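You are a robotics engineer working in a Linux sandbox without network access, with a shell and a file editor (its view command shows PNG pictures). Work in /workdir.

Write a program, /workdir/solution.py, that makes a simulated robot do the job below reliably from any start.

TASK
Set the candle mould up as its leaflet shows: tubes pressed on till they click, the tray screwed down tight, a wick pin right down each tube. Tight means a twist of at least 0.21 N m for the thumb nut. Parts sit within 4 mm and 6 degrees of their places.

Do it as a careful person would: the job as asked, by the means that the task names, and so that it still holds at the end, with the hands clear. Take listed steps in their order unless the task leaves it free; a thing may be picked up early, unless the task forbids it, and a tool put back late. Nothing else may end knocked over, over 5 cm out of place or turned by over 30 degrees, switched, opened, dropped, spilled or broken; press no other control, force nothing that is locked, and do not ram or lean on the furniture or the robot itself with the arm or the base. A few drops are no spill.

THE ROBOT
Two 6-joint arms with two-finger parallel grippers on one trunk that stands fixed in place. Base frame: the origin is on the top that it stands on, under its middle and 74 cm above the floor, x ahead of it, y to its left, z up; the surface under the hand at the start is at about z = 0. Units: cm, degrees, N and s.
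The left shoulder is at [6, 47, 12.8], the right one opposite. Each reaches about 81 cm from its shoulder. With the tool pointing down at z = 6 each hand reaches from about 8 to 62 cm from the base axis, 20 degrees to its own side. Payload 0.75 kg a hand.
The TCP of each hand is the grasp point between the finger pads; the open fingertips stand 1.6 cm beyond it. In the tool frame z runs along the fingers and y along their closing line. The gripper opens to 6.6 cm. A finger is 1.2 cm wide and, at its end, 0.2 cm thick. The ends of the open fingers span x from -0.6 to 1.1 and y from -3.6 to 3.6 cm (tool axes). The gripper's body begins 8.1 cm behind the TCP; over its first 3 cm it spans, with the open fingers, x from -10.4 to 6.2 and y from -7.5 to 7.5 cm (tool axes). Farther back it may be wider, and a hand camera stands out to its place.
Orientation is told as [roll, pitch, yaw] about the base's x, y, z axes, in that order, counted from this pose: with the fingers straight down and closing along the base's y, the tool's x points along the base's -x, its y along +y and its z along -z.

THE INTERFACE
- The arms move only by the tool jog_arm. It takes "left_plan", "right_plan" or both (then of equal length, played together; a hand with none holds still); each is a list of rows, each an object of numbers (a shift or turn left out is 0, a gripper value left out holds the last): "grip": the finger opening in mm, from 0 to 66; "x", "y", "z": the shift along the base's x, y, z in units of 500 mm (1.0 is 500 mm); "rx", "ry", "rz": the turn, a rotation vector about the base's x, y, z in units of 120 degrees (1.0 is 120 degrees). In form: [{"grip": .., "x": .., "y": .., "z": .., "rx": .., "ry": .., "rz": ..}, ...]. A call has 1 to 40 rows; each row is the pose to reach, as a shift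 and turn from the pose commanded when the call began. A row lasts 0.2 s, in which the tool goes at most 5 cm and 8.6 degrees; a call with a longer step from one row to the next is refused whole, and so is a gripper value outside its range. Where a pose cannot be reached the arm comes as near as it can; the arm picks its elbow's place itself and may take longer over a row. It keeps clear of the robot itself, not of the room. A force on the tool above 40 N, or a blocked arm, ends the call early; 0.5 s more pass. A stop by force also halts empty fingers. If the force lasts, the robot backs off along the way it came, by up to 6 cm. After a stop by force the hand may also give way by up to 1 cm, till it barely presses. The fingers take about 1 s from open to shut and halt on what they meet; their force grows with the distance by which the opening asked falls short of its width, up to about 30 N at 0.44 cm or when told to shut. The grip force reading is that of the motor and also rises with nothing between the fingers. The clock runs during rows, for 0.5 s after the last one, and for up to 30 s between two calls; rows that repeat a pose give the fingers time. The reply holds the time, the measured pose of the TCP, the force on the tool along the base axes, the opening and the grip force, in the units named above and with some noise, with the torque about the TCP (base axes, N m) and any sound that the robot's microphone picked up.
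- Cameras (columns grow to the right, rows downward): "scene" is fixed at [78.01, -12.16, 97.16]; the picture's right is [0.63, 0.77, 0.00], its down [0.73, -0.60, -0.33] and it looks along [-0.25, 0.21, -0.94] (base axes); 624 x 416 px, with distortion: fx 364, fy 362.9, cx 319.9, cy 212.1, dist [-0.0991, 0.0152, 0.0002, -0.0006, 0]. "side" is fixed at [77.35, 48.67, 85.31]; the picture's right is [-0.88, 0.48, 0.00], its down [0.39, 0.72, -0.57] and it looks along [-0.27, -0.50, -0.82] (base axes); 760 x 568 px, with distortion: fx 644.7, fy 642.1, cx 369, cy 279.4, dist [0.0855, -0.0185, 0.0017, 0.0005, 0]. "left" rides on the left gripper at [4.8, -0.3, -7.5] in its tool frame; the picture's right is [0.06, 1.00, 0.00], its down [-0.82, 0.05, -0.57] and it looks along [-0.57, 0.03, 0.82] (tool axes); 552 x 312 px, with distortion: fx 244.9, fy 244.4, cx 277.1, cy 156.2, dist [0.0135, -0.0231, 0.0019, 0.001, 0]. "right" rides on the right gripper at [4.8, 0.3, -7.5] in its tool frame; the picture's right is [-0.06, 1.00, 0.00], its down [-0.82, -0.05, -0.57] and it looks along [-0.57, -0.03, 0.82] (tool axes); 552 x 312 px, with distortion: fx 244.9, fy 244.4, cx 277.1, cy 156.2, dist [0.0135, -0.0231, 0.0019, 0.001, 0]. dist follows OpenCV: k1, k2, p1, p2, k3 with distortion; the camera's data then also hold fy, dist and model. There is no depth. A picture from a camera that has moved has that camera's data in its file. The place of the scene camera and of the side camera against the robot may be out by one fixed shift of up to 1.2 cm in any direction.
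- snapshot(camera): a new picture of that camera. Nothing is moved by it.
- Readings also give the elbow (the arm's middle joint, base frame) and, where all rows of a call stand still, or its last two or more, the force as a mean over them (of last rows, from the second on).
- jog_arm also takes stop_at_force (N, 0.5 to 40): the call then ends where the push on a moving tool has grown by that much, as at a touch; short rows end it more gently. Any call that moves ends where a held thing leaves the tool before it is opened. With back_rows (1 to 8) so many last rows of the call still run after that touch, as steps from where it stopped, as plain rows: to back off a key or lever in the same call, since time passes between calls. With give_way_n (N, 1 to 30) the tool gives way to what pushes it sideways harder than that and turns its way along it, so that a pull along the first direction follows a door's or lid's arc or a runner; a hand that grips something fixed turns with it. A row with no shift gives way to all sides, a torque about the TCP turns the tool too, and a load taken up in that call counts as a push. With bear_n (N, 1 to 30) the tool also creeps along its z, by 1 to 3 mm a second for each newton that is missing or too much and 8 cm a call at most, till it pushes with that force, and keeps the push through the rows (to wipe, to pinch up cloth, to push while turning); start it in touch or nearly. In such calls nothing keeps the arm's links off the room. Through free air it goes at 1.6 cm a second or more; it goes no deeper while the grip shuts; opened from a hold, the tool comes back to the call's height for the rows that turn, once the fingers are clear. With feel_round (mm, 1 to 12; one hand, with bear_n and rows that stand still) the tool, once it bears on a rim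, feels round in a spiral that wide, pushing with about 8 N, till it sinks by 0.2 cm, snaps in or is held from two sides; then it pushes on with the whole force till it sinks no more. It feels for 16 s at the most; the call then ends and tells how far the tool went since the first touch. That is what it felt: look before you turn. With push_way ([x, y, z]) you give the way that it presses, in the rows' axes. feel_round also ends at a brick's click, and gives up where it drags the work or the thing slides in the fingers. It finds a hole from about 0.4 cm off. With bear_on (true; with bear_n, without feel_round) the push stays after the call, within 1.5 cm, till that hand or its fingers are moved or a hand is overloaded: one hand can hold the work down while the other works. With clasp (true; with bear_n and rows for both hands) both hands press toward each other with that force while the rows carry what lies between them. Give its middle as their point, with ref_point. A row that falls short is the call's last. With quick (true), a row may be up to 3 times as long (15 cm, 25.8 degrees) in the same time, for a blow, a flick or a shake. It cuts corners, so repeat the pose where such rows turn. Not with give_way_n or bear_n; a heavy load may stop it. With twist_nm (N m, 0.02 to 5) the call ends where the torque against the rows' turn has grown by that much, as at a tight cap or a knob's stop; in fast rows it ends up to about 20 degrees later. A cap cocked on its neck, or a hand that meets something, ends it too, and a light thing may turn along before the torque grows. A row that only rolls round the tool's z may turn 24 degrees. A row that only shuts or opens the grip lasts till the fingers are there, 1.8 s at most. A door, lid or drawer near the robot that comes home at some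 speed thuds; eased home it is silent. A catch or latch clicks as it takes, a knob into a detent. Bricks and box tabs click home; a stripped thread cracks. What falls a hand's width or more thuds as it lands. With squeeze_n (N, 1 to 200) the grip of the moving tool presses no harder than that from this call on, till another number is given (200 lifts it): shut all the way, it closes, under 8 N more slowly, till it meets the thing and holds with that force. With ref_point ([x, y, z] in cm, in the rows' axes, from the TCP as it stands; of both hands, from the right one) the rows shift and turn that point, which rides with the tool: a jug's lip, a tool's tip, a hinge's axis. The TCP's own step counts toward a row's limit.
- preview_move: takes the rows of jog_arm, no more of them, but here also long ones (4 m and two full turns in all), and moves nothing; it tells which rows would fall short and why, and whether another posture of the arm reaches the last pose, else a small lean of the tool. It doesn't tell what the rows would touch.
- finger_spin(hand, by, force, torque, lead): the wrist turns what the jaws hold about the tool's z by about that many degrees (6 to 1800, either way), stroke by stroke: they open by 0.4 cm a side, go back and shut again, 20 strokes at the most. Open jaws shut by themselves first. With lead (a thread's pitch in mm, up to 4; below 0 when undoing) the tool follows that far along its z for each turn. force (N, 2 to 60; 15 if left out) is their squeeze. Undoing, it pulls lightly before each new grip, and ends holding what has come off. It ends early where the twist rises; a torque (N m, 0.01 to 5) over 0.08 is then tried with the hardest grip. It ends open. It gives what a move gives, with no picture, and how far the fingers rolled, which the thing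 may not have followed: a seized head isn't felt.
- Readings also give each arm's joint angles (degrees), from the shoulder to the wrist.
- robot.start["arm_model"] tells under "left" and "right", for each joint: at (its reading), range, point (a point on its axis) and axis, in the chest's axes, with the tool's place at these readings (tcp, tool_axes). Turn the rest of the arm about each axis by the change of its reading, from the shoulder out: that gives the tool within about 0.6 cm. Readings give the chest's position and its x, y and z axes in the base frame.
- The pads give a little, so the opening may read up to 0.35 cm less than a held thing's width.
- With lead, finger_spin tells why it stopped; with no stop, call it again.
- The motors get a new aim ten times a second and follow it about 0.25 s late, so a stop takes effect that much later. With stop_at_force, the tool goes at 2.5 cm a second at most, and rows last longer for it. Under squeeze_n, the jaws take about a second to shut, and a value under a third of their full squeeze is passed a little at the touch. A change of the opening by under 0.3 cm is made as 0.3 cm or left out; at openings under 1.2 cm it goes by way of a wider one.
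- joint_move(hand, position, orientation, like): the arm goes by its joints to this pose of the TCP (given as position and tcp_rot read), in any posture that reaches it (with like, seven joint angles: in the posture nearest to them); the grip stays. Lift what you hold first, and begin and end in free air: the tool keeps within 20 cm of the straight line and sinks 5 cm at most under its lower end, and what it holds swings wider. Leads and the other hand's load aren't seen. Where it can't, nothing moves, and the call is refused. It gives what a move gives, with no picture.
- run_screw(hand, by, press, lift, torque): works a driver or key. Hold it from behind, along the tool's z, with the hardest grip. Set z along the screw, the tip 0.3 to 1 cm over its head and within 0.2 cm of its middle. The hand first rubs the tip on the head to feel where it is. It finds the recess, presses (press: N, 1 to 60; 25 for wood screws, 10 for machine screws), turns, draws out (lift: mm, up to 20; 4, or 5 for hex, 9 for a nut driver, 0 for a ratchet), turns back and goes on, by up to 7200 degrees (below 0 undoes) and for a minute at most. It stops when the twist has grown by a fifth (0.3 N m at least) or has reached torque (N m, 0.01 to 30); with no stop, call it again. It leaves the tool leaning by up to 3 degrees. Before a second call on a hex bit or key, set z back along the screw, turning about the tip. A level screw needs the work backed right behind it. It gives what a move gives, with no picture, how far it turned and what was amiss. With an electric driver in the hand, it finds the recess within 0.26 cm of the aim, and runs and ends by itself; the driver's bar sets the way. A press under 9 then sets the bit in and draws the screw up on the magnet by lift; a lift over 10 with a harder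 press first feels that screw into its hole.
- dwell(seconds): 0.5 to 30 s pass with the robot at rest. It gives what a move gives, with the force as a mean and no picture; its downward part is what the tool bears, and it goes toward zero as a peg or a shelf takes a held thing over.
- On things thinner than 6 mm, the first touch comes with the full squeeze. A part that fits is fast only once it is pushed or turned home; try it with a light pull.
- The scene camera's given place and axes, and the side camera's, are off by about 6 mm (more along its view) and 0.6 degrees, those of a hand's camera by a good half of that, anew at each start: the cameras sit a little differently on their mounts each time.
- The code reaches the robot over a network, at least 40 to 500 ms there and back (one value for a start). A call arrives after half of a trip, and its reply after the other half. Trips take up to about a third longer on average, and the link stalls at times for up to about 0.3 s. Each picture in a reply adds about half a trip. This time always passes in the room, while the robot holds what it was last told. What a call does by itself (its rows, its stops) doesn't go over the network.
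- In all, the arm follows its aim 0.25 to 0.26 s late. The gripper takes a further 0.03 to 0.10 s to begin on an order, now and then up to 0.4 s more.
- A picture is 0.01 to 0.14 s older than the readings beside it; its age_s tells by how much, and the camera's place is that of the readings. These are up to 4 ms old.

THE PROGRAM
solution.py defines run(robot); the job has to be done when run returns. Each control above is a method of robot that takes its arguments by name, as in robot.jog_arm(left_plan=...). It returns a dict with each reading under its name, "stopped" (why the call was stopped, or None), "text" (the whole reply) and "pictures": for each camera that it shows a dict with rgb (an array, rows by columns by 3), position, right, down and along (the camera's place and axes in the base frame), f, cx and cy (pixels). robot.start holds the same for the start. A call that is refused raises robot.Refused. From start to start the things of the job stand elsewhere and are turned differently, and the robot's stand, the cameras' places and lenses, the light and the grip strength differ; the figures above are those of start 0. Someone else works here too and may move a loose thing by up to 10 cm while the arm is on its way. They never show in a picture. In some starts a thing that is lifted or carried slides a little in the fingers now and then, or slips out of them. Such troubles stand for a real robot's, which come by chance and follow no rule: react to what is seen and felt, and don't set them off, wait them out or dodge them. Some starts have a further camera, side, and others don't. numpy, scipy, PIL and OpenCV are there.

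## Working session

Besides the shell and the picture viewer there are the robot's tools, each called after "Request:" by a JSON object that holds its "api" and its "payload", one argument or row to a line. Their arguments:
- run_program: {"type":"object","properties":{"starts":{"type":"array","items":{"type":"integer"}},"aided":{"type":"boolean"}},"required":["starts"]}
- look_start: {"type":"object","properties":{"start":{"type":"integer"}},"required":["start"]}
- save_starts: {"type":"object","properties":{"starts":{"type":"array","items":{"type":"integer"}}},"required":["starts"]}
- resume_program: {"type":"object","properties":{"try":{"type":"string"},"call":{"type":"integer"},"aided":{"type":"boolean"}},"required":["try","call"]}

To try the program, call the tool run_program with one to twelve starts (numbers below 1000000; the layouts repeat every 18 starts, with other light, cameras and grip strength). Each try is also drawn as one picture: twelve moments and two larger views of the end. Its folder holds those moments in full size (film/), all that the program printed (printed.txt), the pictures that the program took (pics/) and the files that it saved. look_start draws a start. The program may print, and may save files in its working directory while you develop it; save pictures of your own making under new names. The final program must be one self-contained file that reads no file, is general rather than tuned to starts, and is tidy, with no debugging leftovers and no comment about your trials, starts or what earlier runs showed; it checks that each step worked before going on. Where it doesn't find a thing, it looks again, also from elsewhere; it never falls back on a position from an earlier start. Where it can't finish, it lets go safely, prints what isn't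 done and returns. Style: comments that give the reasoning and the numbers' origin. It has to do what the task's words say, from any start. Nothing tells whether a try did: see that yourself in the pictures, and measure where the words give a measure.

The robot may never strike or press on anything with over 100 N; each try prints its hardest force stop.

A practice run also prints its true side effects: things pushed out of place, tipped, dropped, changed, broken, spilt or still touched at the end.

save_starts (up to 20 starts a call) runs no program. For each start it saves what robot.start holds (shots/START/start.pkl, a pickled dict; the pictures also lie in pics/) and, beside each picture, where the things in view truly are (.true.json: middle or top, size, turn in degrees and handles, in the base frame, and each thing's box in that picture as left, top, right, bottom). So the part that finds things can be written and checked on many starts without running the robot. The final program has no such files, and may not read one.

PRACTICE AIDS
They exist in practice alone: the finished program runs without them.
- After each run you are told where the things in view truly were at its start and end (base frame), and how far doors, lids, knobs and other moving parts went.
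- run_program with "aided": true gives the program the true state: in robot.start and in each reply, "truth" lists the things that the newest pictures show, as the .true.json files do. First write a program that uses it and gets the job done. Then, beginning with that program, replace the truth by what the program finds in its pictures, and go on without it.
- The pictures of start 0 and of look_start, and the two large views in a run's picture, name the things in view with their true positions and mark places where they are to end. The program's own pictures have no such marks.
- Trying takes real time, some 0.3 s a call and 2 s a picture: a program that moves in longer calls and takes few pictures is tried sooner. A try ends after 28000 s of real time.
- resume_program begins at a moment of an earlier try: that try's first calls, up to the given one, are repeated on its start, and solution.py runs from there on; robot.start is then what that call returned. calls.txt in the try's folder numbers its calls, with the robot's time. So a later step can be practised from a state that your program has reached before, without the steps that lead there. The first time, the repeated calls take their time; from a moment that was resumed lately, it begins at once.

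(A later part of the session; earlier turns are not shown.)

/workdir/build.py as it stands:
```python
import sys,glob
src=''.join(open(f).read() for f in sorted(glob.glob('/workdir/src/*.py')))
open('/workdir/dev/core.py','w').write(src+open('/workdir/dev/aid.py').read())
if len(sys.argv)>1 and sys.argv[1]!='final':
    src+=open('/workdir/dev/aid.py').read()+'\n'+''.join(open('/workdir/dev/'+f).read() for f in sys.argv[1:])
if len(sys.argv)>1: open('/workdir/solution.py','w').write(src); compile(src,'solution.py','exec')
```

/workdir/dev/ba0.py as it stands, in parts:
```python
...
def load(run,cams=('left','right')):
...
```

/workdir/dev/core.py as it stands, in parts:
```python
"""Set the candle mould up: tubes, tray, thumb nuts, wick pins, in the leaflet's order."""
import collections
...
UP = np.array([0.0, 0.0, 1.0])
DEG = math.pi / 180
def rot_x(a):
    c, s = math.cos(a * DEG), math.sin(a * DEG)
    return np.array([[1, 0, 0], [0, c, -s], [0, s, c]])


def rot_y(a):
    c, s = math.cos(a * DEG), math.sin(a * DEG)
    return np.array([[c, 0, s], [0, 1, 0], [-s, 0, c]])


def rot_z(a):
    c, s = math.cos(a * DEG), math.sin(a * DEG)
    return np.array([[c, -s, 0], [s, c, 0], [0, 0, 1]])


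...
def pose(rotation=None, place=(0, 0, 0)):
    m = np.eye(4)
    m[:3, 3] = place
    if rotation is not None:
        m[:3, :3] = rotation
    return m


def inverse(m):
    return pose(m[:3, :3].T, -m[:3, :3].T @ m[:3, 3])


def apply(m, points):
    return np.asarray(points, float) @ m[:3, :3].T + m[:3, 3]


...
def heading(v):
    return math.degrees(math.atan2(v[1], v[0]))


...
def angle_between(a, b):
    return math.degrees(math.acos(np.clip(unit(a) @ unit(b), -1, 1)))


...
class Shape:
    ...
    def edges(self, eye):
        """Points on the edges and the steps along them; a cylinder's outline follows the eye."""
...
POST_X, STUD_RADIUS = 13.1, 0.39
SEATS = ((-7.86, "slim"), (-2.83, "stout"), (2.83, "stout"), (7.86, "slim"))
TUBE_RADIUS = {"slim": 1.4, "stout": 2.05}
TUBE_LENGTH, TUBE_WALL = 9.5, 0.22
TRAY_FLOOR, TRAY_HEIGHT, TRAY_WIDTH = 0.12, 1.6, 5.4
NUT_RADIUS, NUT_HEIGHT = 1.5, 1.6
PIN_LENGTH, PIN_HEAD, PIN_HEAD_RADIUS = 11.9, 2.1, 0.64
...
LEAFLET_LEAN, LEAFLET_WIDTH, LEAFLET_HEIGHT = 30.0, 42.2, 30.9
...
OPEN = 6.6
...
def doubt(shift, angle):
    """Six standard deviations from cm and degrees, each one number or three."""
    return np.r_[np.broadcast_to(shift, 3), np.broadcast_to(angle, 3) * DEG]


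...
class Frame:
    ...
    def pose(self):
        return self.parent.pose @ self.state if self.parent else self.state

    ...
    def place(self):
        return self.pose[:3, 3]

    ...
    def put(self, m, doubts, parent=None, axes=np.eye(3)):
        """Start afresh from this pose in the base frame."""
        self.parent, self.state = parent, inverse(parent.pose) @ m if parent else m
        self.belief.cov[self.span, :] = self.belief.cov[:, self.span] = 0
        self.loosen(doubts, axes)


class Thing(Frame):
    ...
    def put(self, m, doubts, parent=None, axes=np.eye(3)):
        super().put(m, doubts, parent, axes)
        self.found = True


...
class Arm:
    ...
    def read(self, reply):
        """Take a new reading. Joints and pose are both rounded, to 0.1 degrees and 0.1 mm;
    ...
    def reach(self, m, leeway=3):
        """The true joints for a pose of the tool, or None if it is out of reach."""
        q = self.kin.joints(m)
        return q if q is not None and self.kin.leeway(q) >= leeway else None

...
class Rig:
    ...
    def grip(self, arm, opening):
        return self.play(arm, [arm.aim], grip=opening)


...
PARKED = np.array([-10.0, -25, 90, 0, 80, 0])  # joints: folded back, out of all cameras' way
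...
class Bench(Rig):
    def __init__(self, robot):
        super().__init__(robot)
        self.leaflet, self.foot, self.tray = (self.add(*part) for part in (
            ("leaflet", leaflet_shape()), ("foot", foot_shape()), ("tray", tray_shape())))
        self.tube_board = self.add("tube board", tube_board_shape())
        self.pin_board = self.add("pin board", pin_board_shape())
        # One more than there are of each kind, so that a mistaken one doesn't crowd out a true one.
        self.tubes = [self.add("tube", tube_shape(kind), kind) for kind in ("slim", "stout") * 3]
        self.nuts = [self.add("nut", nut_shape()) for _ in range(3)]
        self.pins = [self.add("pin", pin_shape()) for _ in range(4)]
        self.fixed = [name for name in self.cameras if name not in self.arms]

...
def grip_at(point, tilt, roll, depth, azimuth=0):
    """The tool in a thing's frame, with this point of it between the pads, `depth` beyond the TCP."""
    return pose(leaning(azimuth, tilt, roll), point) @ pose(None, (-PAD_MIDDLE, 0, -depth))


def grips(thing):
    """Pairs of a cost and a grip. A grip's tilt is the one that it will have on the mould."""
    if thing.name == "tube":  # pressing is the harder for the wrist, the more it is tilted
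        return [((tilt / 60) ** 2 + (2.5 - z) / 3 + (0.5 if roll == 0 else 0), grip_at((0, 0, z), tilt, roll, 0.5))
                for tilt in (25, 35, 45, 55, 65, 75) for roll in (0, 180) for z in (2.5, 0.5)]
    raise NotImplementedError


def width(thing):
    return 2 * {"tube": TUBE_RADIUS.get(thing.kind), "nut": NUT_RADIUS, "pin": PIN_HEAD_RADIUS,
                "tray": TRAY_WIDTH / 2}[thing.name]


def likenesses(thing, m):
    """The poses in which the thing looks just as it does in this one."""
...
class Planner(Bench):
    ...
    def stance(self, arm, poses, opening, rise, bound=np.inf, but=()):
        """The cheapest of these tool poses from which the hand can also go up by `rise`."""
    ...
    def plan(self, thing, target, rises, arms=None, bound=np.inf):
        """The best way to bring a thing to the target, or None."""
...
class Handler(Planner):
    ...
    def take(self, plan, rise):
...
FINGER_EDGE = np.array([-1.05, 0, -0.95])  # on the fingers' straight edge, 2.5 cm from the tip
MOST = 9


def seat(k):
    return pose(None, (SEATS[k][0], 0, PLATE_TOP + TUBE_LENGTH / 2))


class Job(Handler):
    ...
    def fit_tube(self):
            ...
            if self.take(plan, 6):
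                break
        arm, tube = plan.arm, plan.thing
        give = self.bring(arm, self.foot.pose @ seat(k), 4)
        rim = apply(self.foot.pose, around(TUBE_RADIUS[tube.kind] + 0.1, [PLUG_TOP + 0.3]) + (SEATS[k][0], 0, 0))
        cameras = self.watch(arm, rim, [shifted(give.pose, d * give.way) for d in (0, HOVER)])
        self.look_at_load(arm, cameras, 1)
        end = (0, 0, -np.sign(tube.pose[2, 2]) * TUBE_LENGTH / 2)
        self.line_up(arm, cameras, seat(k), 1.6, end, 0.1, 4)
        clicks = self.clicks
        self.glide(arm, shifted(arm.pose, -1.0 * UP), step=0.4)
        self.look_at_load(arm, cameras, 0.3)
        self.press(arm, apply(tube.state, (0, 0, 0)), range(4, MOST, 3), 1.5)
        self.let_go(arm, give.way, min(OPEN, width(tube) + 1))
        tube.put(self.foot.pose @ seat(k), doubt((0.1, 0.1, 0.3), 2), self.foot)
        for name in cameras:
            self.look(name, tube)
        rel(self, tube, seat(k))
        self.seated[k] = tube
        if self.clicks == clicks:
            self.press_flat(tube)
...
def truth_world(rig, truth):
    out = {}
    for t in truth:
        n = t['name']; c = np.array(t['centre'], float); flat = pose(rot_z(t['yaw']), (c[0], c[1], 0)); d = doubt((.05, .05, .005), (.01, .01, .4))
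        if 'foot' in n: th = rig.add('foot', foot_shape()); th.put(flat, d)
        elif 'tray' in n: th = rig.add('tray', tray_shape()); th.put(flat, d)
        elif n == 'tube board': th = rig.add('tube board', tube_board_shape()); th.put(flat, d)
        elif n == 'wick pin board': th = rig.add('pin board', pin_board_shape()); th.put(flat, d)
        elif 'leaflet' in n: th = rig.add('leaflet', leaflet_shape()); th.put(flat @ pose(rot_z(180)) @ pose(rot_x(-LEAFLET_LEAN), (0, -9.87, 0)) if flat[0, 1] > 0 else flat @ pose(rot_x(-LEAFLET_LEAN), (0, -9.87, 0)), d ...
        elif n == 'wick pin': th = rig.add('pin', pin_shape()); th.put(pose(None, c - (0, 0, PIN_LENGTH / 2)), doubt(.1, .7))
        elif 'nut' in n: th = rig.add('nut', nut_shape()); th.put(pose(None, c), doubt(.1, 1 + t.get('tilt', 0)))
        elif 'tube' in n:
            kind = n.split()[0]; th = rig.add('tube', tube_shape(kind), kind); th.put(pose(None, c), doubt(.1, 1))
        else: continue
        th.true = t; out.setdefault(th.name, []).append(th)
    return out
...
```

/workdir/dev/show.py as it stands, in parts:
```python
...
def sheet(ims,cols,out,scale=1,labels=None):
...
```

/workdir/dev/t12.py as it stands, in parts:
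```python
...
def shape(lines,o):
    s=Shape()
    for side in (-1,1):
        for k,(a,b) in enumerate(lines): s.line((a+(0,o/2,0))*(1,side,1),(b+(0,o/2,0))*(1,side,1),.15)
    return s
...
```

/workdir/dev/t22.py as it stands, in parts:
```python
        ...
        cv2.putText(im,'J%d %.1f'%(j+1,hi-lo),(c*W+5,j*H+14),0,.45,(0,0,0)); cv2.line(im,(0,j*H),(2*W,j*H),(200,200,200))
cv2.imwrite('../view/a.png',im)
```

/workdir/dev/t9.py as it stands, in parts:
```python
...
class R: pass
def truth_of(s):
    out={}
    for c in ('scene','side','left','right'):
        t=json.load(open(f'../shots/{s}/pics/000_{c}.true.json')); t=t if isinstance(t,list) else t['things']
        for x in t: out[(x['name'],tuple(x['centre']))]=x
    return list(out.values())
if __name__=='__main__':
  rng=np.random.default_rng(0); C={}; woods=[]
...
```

```bash
cd /workdir; for s in 1 5; do grep -E "push|REL|heard|stop|CHECK|choose" runs/019_start$s/notes.txt | cut -c1-150 | sed 's/extra.*//'; done
```

```text
  20 CHECKPOINT survey time 55 real 49
  24   choose_tube -> [Plan(2.2 right stout take 1.1 [ 46.97 -33.77   2.99]/46 give 0.0 [44.48  8.46  9.22]/45),2] (0.8s)
  49     push 4 F [6.3 6.7 9.3] d [ 0.01 -0.04 -0.3 ] q-q* [ 0.05  0.22  0.04 -0.39 -0.12  0.31] 
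  50     push 7 F [-2.1 -3.   9.4] d [ 0.02  0.03 -0.33] q-q* [-0.01  0.04  0.03  0.21 -0.14 -0.45] 
  51     push 0 F [-2.5 -1.5  0.8] d [ 0.    0.03 -0.19] q-q* [-0.08 -0.03 -0.15  0.39  0.22 -0.51] 
  55 REL stout [0.04 0.02 0.3 ] tilt [-0.1  0.2]
  63     push 4 F [4.6 2.9 9.7] d [-0.   -0.01 -0.03] q-q* [-0.01 -0.    0.13  0.19 -0.02 -0.29] 
  64     push 7 F [-9.8 -7.1 10.4] d [ 0.03 -0.04 -0.06] q-q* [-0.02 -0.04 -0.04 -0.33 -0.    0.17] 
  65     push 10 F [-4.4 -2.6 14.9] d [ 0.03 -0.03 -0.06] q-q* [ 0.   -0.06 -0.06 -0.42 -0.04  0.19] 
  66     push 13 F [ 4.5  4.2 17.1] d [ 0.04 -0.03 -0.08] q-q* [-0.   -0.02 -0.14 -0.51 -0.03  0.21] 
  67   < jog_arm {} heard: snap
  67     push 16 F [15.5 15.2 19.6] d [-0.04 -0.1  -0.19] q-q* [ 0.02 -0.3   0.52 -0.39 -0.16 -0.41] 
  68     push 0 F [-16.2 -11.3  -0.8] d [-0.07 -0.1   0.02] q-q* [ 0.01 -0.55  0.53 -0.28 -0.05 -0.15] 
  69 CHECKPOINT tube0 time 135 real 129
  73   choose_tube -> [Plan(8.4 right stout take 7.1 [ 69.11 -23.92   2.45]/57 give 0.9 [44.05  2.37  8.9 ]/35),1] (0.7s)
 110     push 4 F [-7.9 -7.6  4.9] d [ 0.   -0.05 -0.04] q-q* [-0.01  0.01  0.01 -0.11  0.08 -0.  ] 
 111     push 7 F [-2.1 -0.8  8. ] d [-0.   -0.07 -0.13] q-q* [-0.02  0.06 -0.02 -0.11  0.15 -0.08] 
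 112     push 0 F [4.9 6.  0.9] d [ 0.01 -0.04 -0.01] q-q* [-0.15 -0.07 -0.05  0.41  0.23 -0.53] 
 116 REL stout [ 0.05 -0.04  0.39] tilt [-0.11 -0.12]
 128     push 4 F [ 3.9 -1.8  8.7] d [-0.06  0.06 -0.12] q-q* [ 0.   -0.02  0.21 -0.13  0.05 -0.31] 
 129     push 7 F [ 8.9 -5.2 12.8] d [-0.07  0.07 -0.14] q-q* [ 0.   -0.1   0.13 -0.21  0.12 -0.18] 
 130   < jog_arm {} heard: snap
 130     push 10 F [ 8.5 -4.3 15.3] d [-0.02  0.08 -0.18] q-q* [-0.01 -0.17  0.21 -0.34 -0.1   0.09] 
 131     push 0 F [-6.1  2.3 -1. ] d [ 0.01  0.07 -0.17] q-q* [-0.03 -0.17  0.12 -0.27 -0.06  0.06] 
 132 CHECKPOINT tube1 time 246 real 228
  20 CHECKPOINT survey time 55 real 49
  24   choose_tube -> [Plan(2.1 right stout take 1.1 [ 60.65 -22.71   8.48]/35 give 0.7 [49.01 -1.36  8.89]/35),1] (1.1s)
  48     push 4 F [-1.2 -2.6  8.4] d [-0.   -0.02 -0.03] q-q* [-0.01  0.04 -0.04 -0.03  0.09  0.  ] 
  49     push 7 F [-6.6 -7.2  9.9] d [-0.   -0.01 -0.05] q-q* [ 0.    0.03 -0.04 -0.06  0.06  0.13] 
  50     push 0 F [6.2 5.  1.6] d [0.   0.03 0.04] q-q* [ 0.02 -0.   -0.15 -0.01  0.1   0.11] 
  54 REL stout [ 0.03 -0.02  0.4 ] tilt [-0.13 -0.16]
  63     push 4 F [ 5.1 -2.6  8.1] d [-0.01 -0.02 -0.04] q-q* [ 0.03  0.03  0.05  0.12 -0.07 -0.19] 
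  64     push 7 F [-3.4  2.1 10.5] d [ 0.   -0.   -0.05] q-q* [ 0.02 -0.01  0.03 -0.02 -0.06 -0.1 ] 
  65     push 10 F [ 6.7 -4.9 14.6] d [-0.01 -0.01 -0.07] q-q* [ 0.03 -0.03  0.06 -0.03 -0.1  -0.2 ] 
  66   < jog_arm {} heard: snap
  66     push 13 F [-2.4  0.3 14. ] d [-0.05  0.03 -0.17] q-q* [ 0.04 -0.07  0.16 -0.28 -0.1   0.12] 
  67     push 0 F [-1.2 -0.5  0. ] d [-0.05  0.   -0.06] q-q* [ 0.05 -0.19  0.03 -0.35 -0.04  0.1 ] 
  68 CHECKPOINT tube0 time 132 real 126
  72   choose_tube -> [Plan(14.7 right slim take 11.1 [ 48.31 -22.02   2.81]/38 give 2.4 [51.23 -5.99  8.6 ]/65),0] (0.4s)
 104     push 4 F [22.6  9.7 10.3] d [-0.01  0.02 -0.04] q-q* [-0.05  0.05  0.23  0.41 -0.06 -0.3 ] 
 105     push 7 F [-15.3  -6.2  11.4] d [-0.05  0.01 -0.07] q-q* [ 0.04 -0.05  0.12 -0.06 -0.01 -0.07] 
 106     push 0 F [-15.   -7.9  -1.2] d [-0.05 -0.    0.02] q-q* [ 0.03 -0.12  0.   -0.13  0.1  -0.01] 
 110 REL slim [ 0.03 -0.03  0.35] tilt [-0.12  0.03]
 121     push 4 F [ 7.3 -4.9  7.7] d [-0.04 -0.02 -0.07] q-q* [ 0.01  0.04  0.18  0.71  0.03 -0.69] 
 122     push 7 F [2.3 0.3 9.6] d [-0.02  0.03 -0.09] q-q* [ 0.01 -0.09  0.18  0.11 -0.08  0.06] 
 123     push 10 F [ 1.4 -1.2 12.3] d [-0.04  0.01 -0.1 ] q-q* [ 0.06 -0.1   0.07 -0.48 -0.12  0.41] 
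 124     push 13 F [-1.5  0.6 14.6] d [-0.07 -0.03 -0.12] q-q* [ 0.09 -0.08  0.1  -0.23 -0.11 -0.06] 
 125     push 16 F [ 1.8 -3.5 16.7] d [-0.08 -0.03 -0.13] q-q* [ 0.1  -0.1   0.11 -0.28 -0.11 -0.12] 
 126   < jog_arm {} heard: snap
 126     push 19 F [-4.6  1.8 16.9] d [-0.03  0.02 -0.2 ] q-q* [ 0.05 -0.06  0.06 -0.57 -0.15  0.52] 
 127     push 0 F [-8.5  7.   0.1] d [-0.06  0.03 -0.15] q-q* [ 0.05 -0.19  0.09 -0.75 -0.08  0.68] 
 128 CHECKPOINT tube1 time 237 real 224
```

```bash
cd /workdir; python3 - <<'E'
p='src/g_plan.py'; s=open(p).read()
a=s.index("def grips(thing):"); b=s.index("def width(thing):")
s=s[:a]+'''def low_grip(x, y, floor, tilt, roll, azimuth=0):
    """A grip whose fingertips stay 3 mm above the height `floor`, on which the thing rests."""
    return grip_at((x, y, floor + 0.3 + 0.7 * math.cos(tilt * DEG) + 0.55 * math.sin(tilt * DEG)),
                   tilt, roll, 0.9, azimuth)


def grips(thing):
    """Pairs of a cost and a grip. A grip's tilt is the one that it will have on the mould."""
    if thing.name == "tube":  # pressing is the harder for the wrist, the more it is tilted
        return [((tilt / 60) ** 2 + (2.5 - z) / 3 + (0.5 if roll == 0 else 0), grip_at((0, 0, z), tilt, roll, 0.5))
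                for tilt in (25, 35, 45, 55, 65, 75) for roll in (0, 180) for z in (2.5, 0.5)]
    leans = list(itertools.product((0, 10, 20, 30, 40, 50, 60, 70), (0, 180)))
    if thing.name == "tray":  # across both walls; off its middle, its weight turns it in the pads
        return [((tilt / 50) ** 2 + (x / 2) ** 2, low_grip(-x, 0, 0, tilt, roll))
                for tilt, roll in leans for x in (0, 2, 4)]
    if thing.name == "nut":
        return [((tilt / 30) ** 2, low_grip(0, 0, -NUT_HEIGHT / 2, tilt, roll)) for tilt, roll in leans]
    return [((tilt / 60) ** 2, grip_at((0, 0, PIN_LENGTH - 0.9), tilt, roll, 0.9)) for tilt, roll in leans]


'''+s[b:]
open(p,'w').write(s)
p='src/b_shapes.py'; s=open(p).read()
s=s.replace("TUBE_LENGTH, TUBE_WALL = 9.5, 0.22\n","TUBE_LENGTH, TUBE_WALL, TUBE_TOP = 9.5, 0.22, 11.15  # the top, once it has clicked home\n")
open(p,'w').write(s)
p='src/i_job.py'; s=open(p).read()
s=s.replace("PLATE_TOP + TUBE_LENGTH / 2))","TUBE_TOP - TUBE_LENGTH / 2))").replace("MOST = 9\n","").replace("range(4, MOST, 3), 1.5","range(4, 21, 3), 1.0").replace("seat(k), 1.6, end","seat(k), 1.35, end")
open(p,'w').write(s)
E
python3 build.py; cd dev; cat > world.py <<'E'
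from core import *
from t9 import truth_of, R
def world(s, stage):
    r=R(); r.start=pickle.load(open(f'/workdir/shots/{s}/start.pkl','rb')); j=Job(r); T=truth_of(s); d=doubt(.01,.01)
    pins=iter(j.pins); nuts=iter(j.nuts)
    for t in T:
        n=t['name']; c=np.array(t['centre'],float); flat=pose(rot_z(t['yaw']),(c[0],c[1],0))
        if 'foot' in n: j.foot.put(flat,d)
        elif 'tray' in n: j.tray.put(flat,d)
        elif n=='tube board': j.tube_board.put(flat,d)
        elif n=='wick pin board': j.pin_board.put(flat,d)
        elif 'leaflet' in n: j.leaflet.put((flat@pose(rot_z(180)) if flat[0,1]>0 else flat)@pose(rot_x(-LEAFLET_LEAN),(0,-9.87,0)),d)
        elif n=='wick pin': next(pins).put(pose(None,c-(0,0,PIN_LENGTH/2)),d)
    for t in T:
        if 'nut' in t['name']:
            c=np.array(t['centre'],float); o=apply(inverse(j.pin_board.pose),c); k=int(abs(o[1])-8>abs(o[0])-9); out=j.pin_board.pose[:3,k]*np.sign(o[k])
            next(nuts).put(pose(rot_z(heading(out))@rot_y(t['tilt']),c),d)
    for k,(x,kind) in enumerate(SEATS):
        t=[t for t in j.tubes if t.kind==kind and not t.found][0]; t.put(j.foot.pose@seat(k),d,j.foot)
    if stage>0: j.tray.put(j.foot.pose@pose(None,(0,0,TUBE_TOP)),d,j.foot)
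    for a in j.arms.values(): a.q=PARKED.copy()
    return j
def desc(p):
    if not p: return '   none   '
    g=inverse(p.thing.pose)@p.take.pose
    return '%s %4.1f t%2.0f/%2.0f%s e%2.0f/%2.0f x%.0f'%(p.arm.side[0],p.cost,angle_between(p.take.pose[:3,2],-UP),angle_between(p.give.pose[:3,2],-UP),'^' if p.give.pose[2,0]>0 else 'v',p.arm.reach(p.take.pose)[2],p.arm.reach(p.give.pose)[2],abs(g[0,3]))
E
cat > t26.py <<'E'
from world import *
for s in range(int(sys.argv[1]),18,2):
    j=world(s,0); out='%2d tray '%s+desc(j.plan(j.tray,j.foot.pose@pose(None,(0,0,TUBE_TOP)),(3,4)))
    j=world(s,1); order=1 if j.foot.pose[1,0]>0 else -1
    out+=' | pins '+' ; '.join(desc(j.plan(j.pins[k],j.foot.pose@pose(None,(SEATS[k][0]*order,0,2.0)),(6,10.5)))[:-3] for k in range(4))
    out+='\n      nuts '+' ; '.join(desc(j.plan(n,j.foot.pose@pose(None,(x*order,0,13.6)),(3,3)))[:-3] for x in (POST_X,-POST_X) for n in j.nuts[:2])
    print(out,flush=True)
E
export OMP_NUM_THREADS=1; (python3 t26.py 0 > /tmp/a0 2>&1 & python3 t26.py 1 > /tmp/a1 2>&1; wait); cat /tmp/a0 /tmp/a1
```

```text
 0 tray l  9.3 t40/40^ e41/89 x3 | pins l  5.2 t50/50v e106/85 ; l  1.4 t40/40v e93/90 ; l  0.4 t30/30^ e92/83 ; l  0.2 t10/10v e107/77
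      nuts l  2.7 t20/20^ e68/74 ; l  2.7 t20/20^ e73/74 ; l 12.9 t50/50v e68/71 ; l 13.1 t50/50v e65/71
 2 tray r  9.7 t40/40^ e39/81 x3 | pins l  3.0 t50/50v e79/64 ; l  1.2 t40/40v e120/71 ; l  0.5 t30/30v e84/73 ; l  0.5 t30/30v e122/76
      nuts l  2.6 t10/10^ e71/62 ; l  2.9 t10/10v e75/64 ; l  6.3 t50/50v e72/53 ; l 12.1 t50/50v e111/53
 4 tray l 21.6 t50/50v e35/83 x4 | pins l  5.0 t40/40v e110/73 ; l  1.8 t40/40v e88/82 ; l  0.8 t30/30^ e85/77 ; l  0.3 t20/20^ e78/76
      nuts l  2.6 t10/10^ e118/66 ; l  2.7 t20/20^ e122/69 ; l 11.4 t50/50v e141/70 ; l 11.4 t50/50v e130/70
 6 tray l  8.4 t40/40v e50/78 x2 | pins l  1.6 t40/40v e111/68 ; l  0.6 t30/30v e108/73 ; l  0.3 t20/20^ e72/74 ; l  0.3 t20/20^ e88/78
      nuts l  2.4 t58/10v e63/62 ; l  2.6 t22/10v e116/62 ; l  7.6 t11/50^ e51/73 ; l 10.6 t57/50v e134/72
 8 tray    none    | pins l  8.4 t60/60v e107/55 ; l  4.5 t50/50v e105/61 ; l  2.6 t40/40v e100/64 ; l  1.9 t40/40v e101/71
      nuts l  2.9 t20/20^ e113/57 ; l  5.6 t20/60^ e100/97 ;    none ; l 13.0 t30/70^ e108/47
10 tray r 13.2 t40/40^ e37/80 x5 | pins l  4.1 t50/50v e110/67 ; l  1.8 t40/40v e109/69 ; l  0.7 t30/30v e106/71 ; l  0.5 t30/30^ e109/71
      nuts l  5.7 t21/60v e51/105 ; l  2.6 t10/10^ e116/63 ; l 10.4 t21/60v e51/54 ; l 12.2 t60/60v e138/54
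12 tray    none    | pins l  3.0 t50/50v e98/69 ; l  1.4 t40/40v e106/72 ; l  0.6 t30/30v e100/71 ; l  0.7 t30/30^ e107/75
      nuts l  0.7 t10/10v e56/58 ; l  5.7 t18/60^ e119/109 ; l  5.7 t50/50v e57/55 ; l  8.1 t13/50v e110/55
14 tray    none    | pins l  1.1 t40/40v e114/72 ; l  0.5 t30/30v e74/75 ; l  0.3 t20/20^ e84/76 ; l  0.2 t10/10^ e81/75
      nuts l  2.8 t20/20^ e55/86 ; l  2.4 t10/10^ e64/80 ; l  4.9 t40/40^ e55/57 ; l  3.9 t40/40^ e88/57
16 tray r 14.3 t50/50^ e46/74 x5 | pins l  5.9 t40/40v e89/71 ; l  2.4 t40/40v e85/84 ; l  0.8 t30/30^ e72/82 ; l  0.3 t20/20^ e100/81
      nuts l  2.6 t20/20^ e57/72 ; l  2.7 t10/10^ e58/70 ; l 13.4 t50/50v e63/66 ; l 18.4 t50/50v e42/66
 1 tray l 22.4 t50/50v e33/91 x4 | pins l  5.0 t50/50v e107/80 ; l  1.7 t40/40^ e100/87 ; l  0.5 t30/30v e116/86 ; l  0.3 t20/20^ e83/77
      nuts l  2.8 t20/20^ e61/72 ; l  3.4 t 1/40v e55/73 ; l 14.7 t50/50v e47/66 ; l 11.1 t11/50v e71/66
 3 tray l  4.1 t30/30^ e59/93 x1 | pins l  0.5 t30/30^ e108/73 ; l  0.3 t20/20^ e104/76 ; l  0.2 t10/10v e117/79 ; l  0.2 t 0/ 0v e113/83
      nuts l  2.6 t10/10^ e93/85 ; l  1.6 t20/20^ e58/78 ; l  5.8 t50/50v e80/76 ; l  5.6 t50/50v e74/76
 5 tray    none    | pins l  6.4 t60/60v e117/62 ; l  1.5 t50/50v e118/70 ; l  0.7 t40/40v e91/77 ; l  0.4 t30/30^ e108/82
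      nuts l  2.7 t10/10^ e55/64 ; l  5.4 t13/60v e62/95 ; l 23.3 t60/60v e60/33 ; l 14.7 t23/70v e76/48
 7 tray r 12.8 t40/40^ e38/75 x5 | pins l  4.5 t50/50v e114/63 ; l  2.1 t40/40v e114/65 ; l  1.0 t40/40^ e120/68 ; l  0.5 t30/30v e115/75
      nuts l  2.9 t20/20^ e58/64 ; l  2.7 t20/20^ e56/64 ; l 16.9 t50/50v e66/38 ; l 13.1 t60/60v e60/49
 9 tray l  6.3 t40/40^ e52/75 x3 | pins l  1.8 t40/40v e121/77 ; l  0.6 t30/30v e85/74 ; l  0.3 t20/20v e98/74 ; l  0.3 t20/20^ e83/75
      nuts l  2.6 t10/10^ e73/65 ; l  2.6 t10/10^ e59/65 ; l  6.7 t40/40^ e71/67 ; l  6.8 t40/40^ e72/67
11 tray l  9.2 t40/40^ e40/79 x3 | pins l  1.3 t40/40v e110/70 ; l  0.5 t30/30v e113/76 ; l  0.3 t20/20^ e80/75 ; l  0.3 t20/20^ e85/79
      nuts l  2.6 t10/10^ e63/62 ; l  5.1 t 7/50v e48/64 ; l  5.9 t40/40^ e63/57 ; l  6.1 t 7/50v e48/67
13 tray r 13.8 t40/40^ e39/57 x5 | pins l  6.5 t50/50v e95/78 ; l  1.9 t40/40^ e101/75 ; l  0.8 t30/30v e117/79 ; l  0.3 t20/20^ e87/76
      nuts l  2.7 t10/10^ e55/64 ; l  2.5 t10/10^ e67/64 ; l 14.5 t50/50v e55/61 ; l 13.3 t50/50v e75/61
15 tray l 11.4 t40/40^ e46/104 x5 | pins l  5.8 t50/50v e112/81 ; l  1.0 t40/40v e118/86 ; l  0.3 t20/20^ e98/78 ; l  0.2 t10/10v e100/83
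      nuts l  2.4 t10/10^ e70/75 ; l  2.7 t10/10^ e59/75 ; l 13.9 t50/50v e70/54 ; l 14.1 t50/50v e69/54
17 tray r  6.2 t40/40v e56/75 x0 | pins l  7.2 t50/50v e99/57 ; l  2.5 t50/50v e105/69 ; l  1.1 t40/40v e102/73 ; l  0.6 t30/30v e98/73
      nuts l  6.5 t20/20v e53/62 ; l  2.7 t20/20^ e106/63 ;    none ; l 14.4 t60/60v e123/42
```

```bash
cd /workdir/dev; cat > t27.py <<'E'
from world import *
for s in range(int(sys.argv[1]),18,2):
    j=world(s,0); out='%2d %s %3.0f d%4.1f'%(s,j.tray.place[:2].round(0),heading(j.tray.pose[:,0]),j.tray.place[0]-j.foot.place[0])
    for ys,xs in (((0,),(0,3,6,9)),((-2.64,2.64),(0,3,6,8))):
      out+=' |'
      for x in xs:
        best=(np.inf,)
        for arm in j.arms.values():
            ps=[m@low_grip(-x,y,0,t,r) for m in likenesses(j.tray,j.tray.pose) for t in range(20,71,5) for r in (0,180) for y in ys]
            st=j.stance(arm,ps,OPEN if len(ys)==1 else 1.6,3)
            if st.pose is not None: best=min(best,(st.cost,arm.side[0],angle_between(st.pose[:3,2],-UP),arm.reach(st.pose)[2]))
        out+=' %4.1f%s t%2.0f e%2.0f'%best if len(best)>1 else '       -      '
    print(out,flush=True)
E
export OMP_NUM_THREADS=1; (python3 t27.py 0 > /tmp/a0 2>&1 & python3 t27.py 1 > /tmp/a1 2>&1; wait); cat /tmp/a0 /tmp/a1
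```

```text
 0 [55.  5.]  81 d14.1 |  8.5l t50 e42  5.4r t55 e55  4.6r t45 e56  3.9r t35 e58 |  4.0l t45 e55  3.3l t40 e57  2.8l t40 e61  3.1l t30 e59
 2 [56. -2.]  92 d12.8 |  8.6r t50 e40  5.8r t50 e49  4.9r t45 e53  4.0r t35 e53 |  3.6r t45 e52  3.0r t35 e52  2.5r t35 e59  2.4r t30 e60
 4 [61.  8.]  88 d16.1 |       -       17.8l t45 e29 10.6l t45 e37  7.2l t40 e41 |  8.4l t45 e42  5.4l t40 e46  3.8l t40 e52  4.1l t30 e49
 6 [56.  3.]  95 d11.4 |  7.4l t50 e53  6.4l t40 e53  7.8l t30 e54  6.9l t30 e62 | 10.2l t45 e35  5.2r t55 e48  3.1l t40 e52  3.1l t30 e48
 8 [65. -1.]  94 d10.1 |       -             -             -             -       |       -             -             -             -      
10 [59. -1.]  85 d14.2 | 13.4r t55 e35  6.9r t55 e47  5.2r t50 e52  4.4r t35 e50 |  5.5r t50 e46  3.4r t40 e48  2.5r t35 e53  2.4r t30 e54
12 [62. -2.]  86 d17.5 |       -             -        9.7r t60 e42  7.0r t55 e47 |       -        6.0r t55 e45  4.2r t50 e50  5.1r t40 e48
14 [63.  7.] -106 d18.2 |       -             -       10.3r t60 e40  6.2r t55 e50 |       -             -        6.8r t55 e47  9.9r t40 e36
16 [57.  6.]  79 d12.4 |       -        7.8r t60 e49  5.4r t45 e49  4.6r t45 e60 |  7.4l t50 e48  5.7l t40 e49  4.5l t35 e50  4.4l t30 e50
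 1 [62.  6.]  90 d17.5 |       -             -       10.4l t50 e39  6.9l t45 e44 |  9.3l t50 e41  6.0l t40 e42  3.7l t40 e50  4.2l t30 e46
 3 [50.  6.]  79 d14.6 |  3.8l t30 e59  3.8l t25 e61  3.8l t25 e66  3.8l t30 e71 |  2.2l t30 e69  2.1l t40 e58  2.1l t40 e61  2.3l t30 e79
 5 [63.  2.]  94 d13.9 |       -             -             -       12.8l t50 e37 |       -             -        8.3l t45 e40  7.4l t40 e42
 7 [60.  2.]  77 d13.7 | 13.6r t55 e35  6.3r t55 e50  5.0r t50 e56  4.1r t35 e53 |       -        8.8r t60 e41  5.4r t50 e45  6.8r t40 e41
 9 [60.  4.] 107 d16.3 |  5.2l t45 e50  4.1l t40 e56  3.9l t30 e55  4.0l t20 e53 |  4.7l t40 e54  3.5l t45 e52  2.3l t40 e57  2.5l t30 e53
11 [58.  4.]  89 d13.9 |  9.2l t45 e38  6.2l t45 e46  4.9l t35 e47  3.9l t35 e54 |  4.6l t45 e53  3.8l t40 e57  3.6l t30 e56  4.0l t30 e60
13 [59.  3.] -105 d12.2 | 13.5r t55 e36  6.9r t55 e51  6.7r t55 e62  4.6r t45 e63 |       -        7.6r t60 e44  4.7r t50 e48  5.9r t40 e45
15 [60.  4.]  98 d16.4 | 12.3l t50 e40  7.2l t45 e48  5.0l t40 e53  4.3l t35 e57 |  6.8l t50 e53  4.9l t45 e59  4.0l t40 e63  4.2l t30 e60
17 [56. -4.]  74 d12.0 |  5.2r t35 e52  6.0r t25 e50  7.0r t25 e62  6.7r t20 e63 |  3.1r t40 e49  2.2r t35 e54  2.2r t30 e59  2.4r t25 e60
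```

```bash
cd /workdir/dev; cat > top.py <<'E'
from world import *
def top(j,S=5,extra=()):
    im=np.full((int(70*S),int(120*S),3),255,np.uint8); P=lambda p:(int((60-p[1])*S),int((82-p[0])*S))
    for t in j.things:
        if t.found:
            for p in apply(t.pose,t.shape.edges(np.array([0,0,1e3]))[0]): cv2.circle(im,P(p),0,(0,0,0),-1)
    for x in range(20,81,10): cv2.putText(im,str(x),P((x,60)),0,.35,(255,0,0))
    for y in range(-50,51,10): cv2.putText(im,str(y),P((13,y)),0,.35,(255,0,0))
    for b in extra:
        cv2.circle(im,P(b),int(b[3]*S),(0,0,255),1)
    return im
if __name__=='__main__':
    from show import sheet
    sheet([top(world(int(s),0),4) for s in sys.argv[1:]],2,'../view/a.png',1,sys.argv[1:])
E
python3 top.py 8 5 14 12
```

```text
(no output)
```

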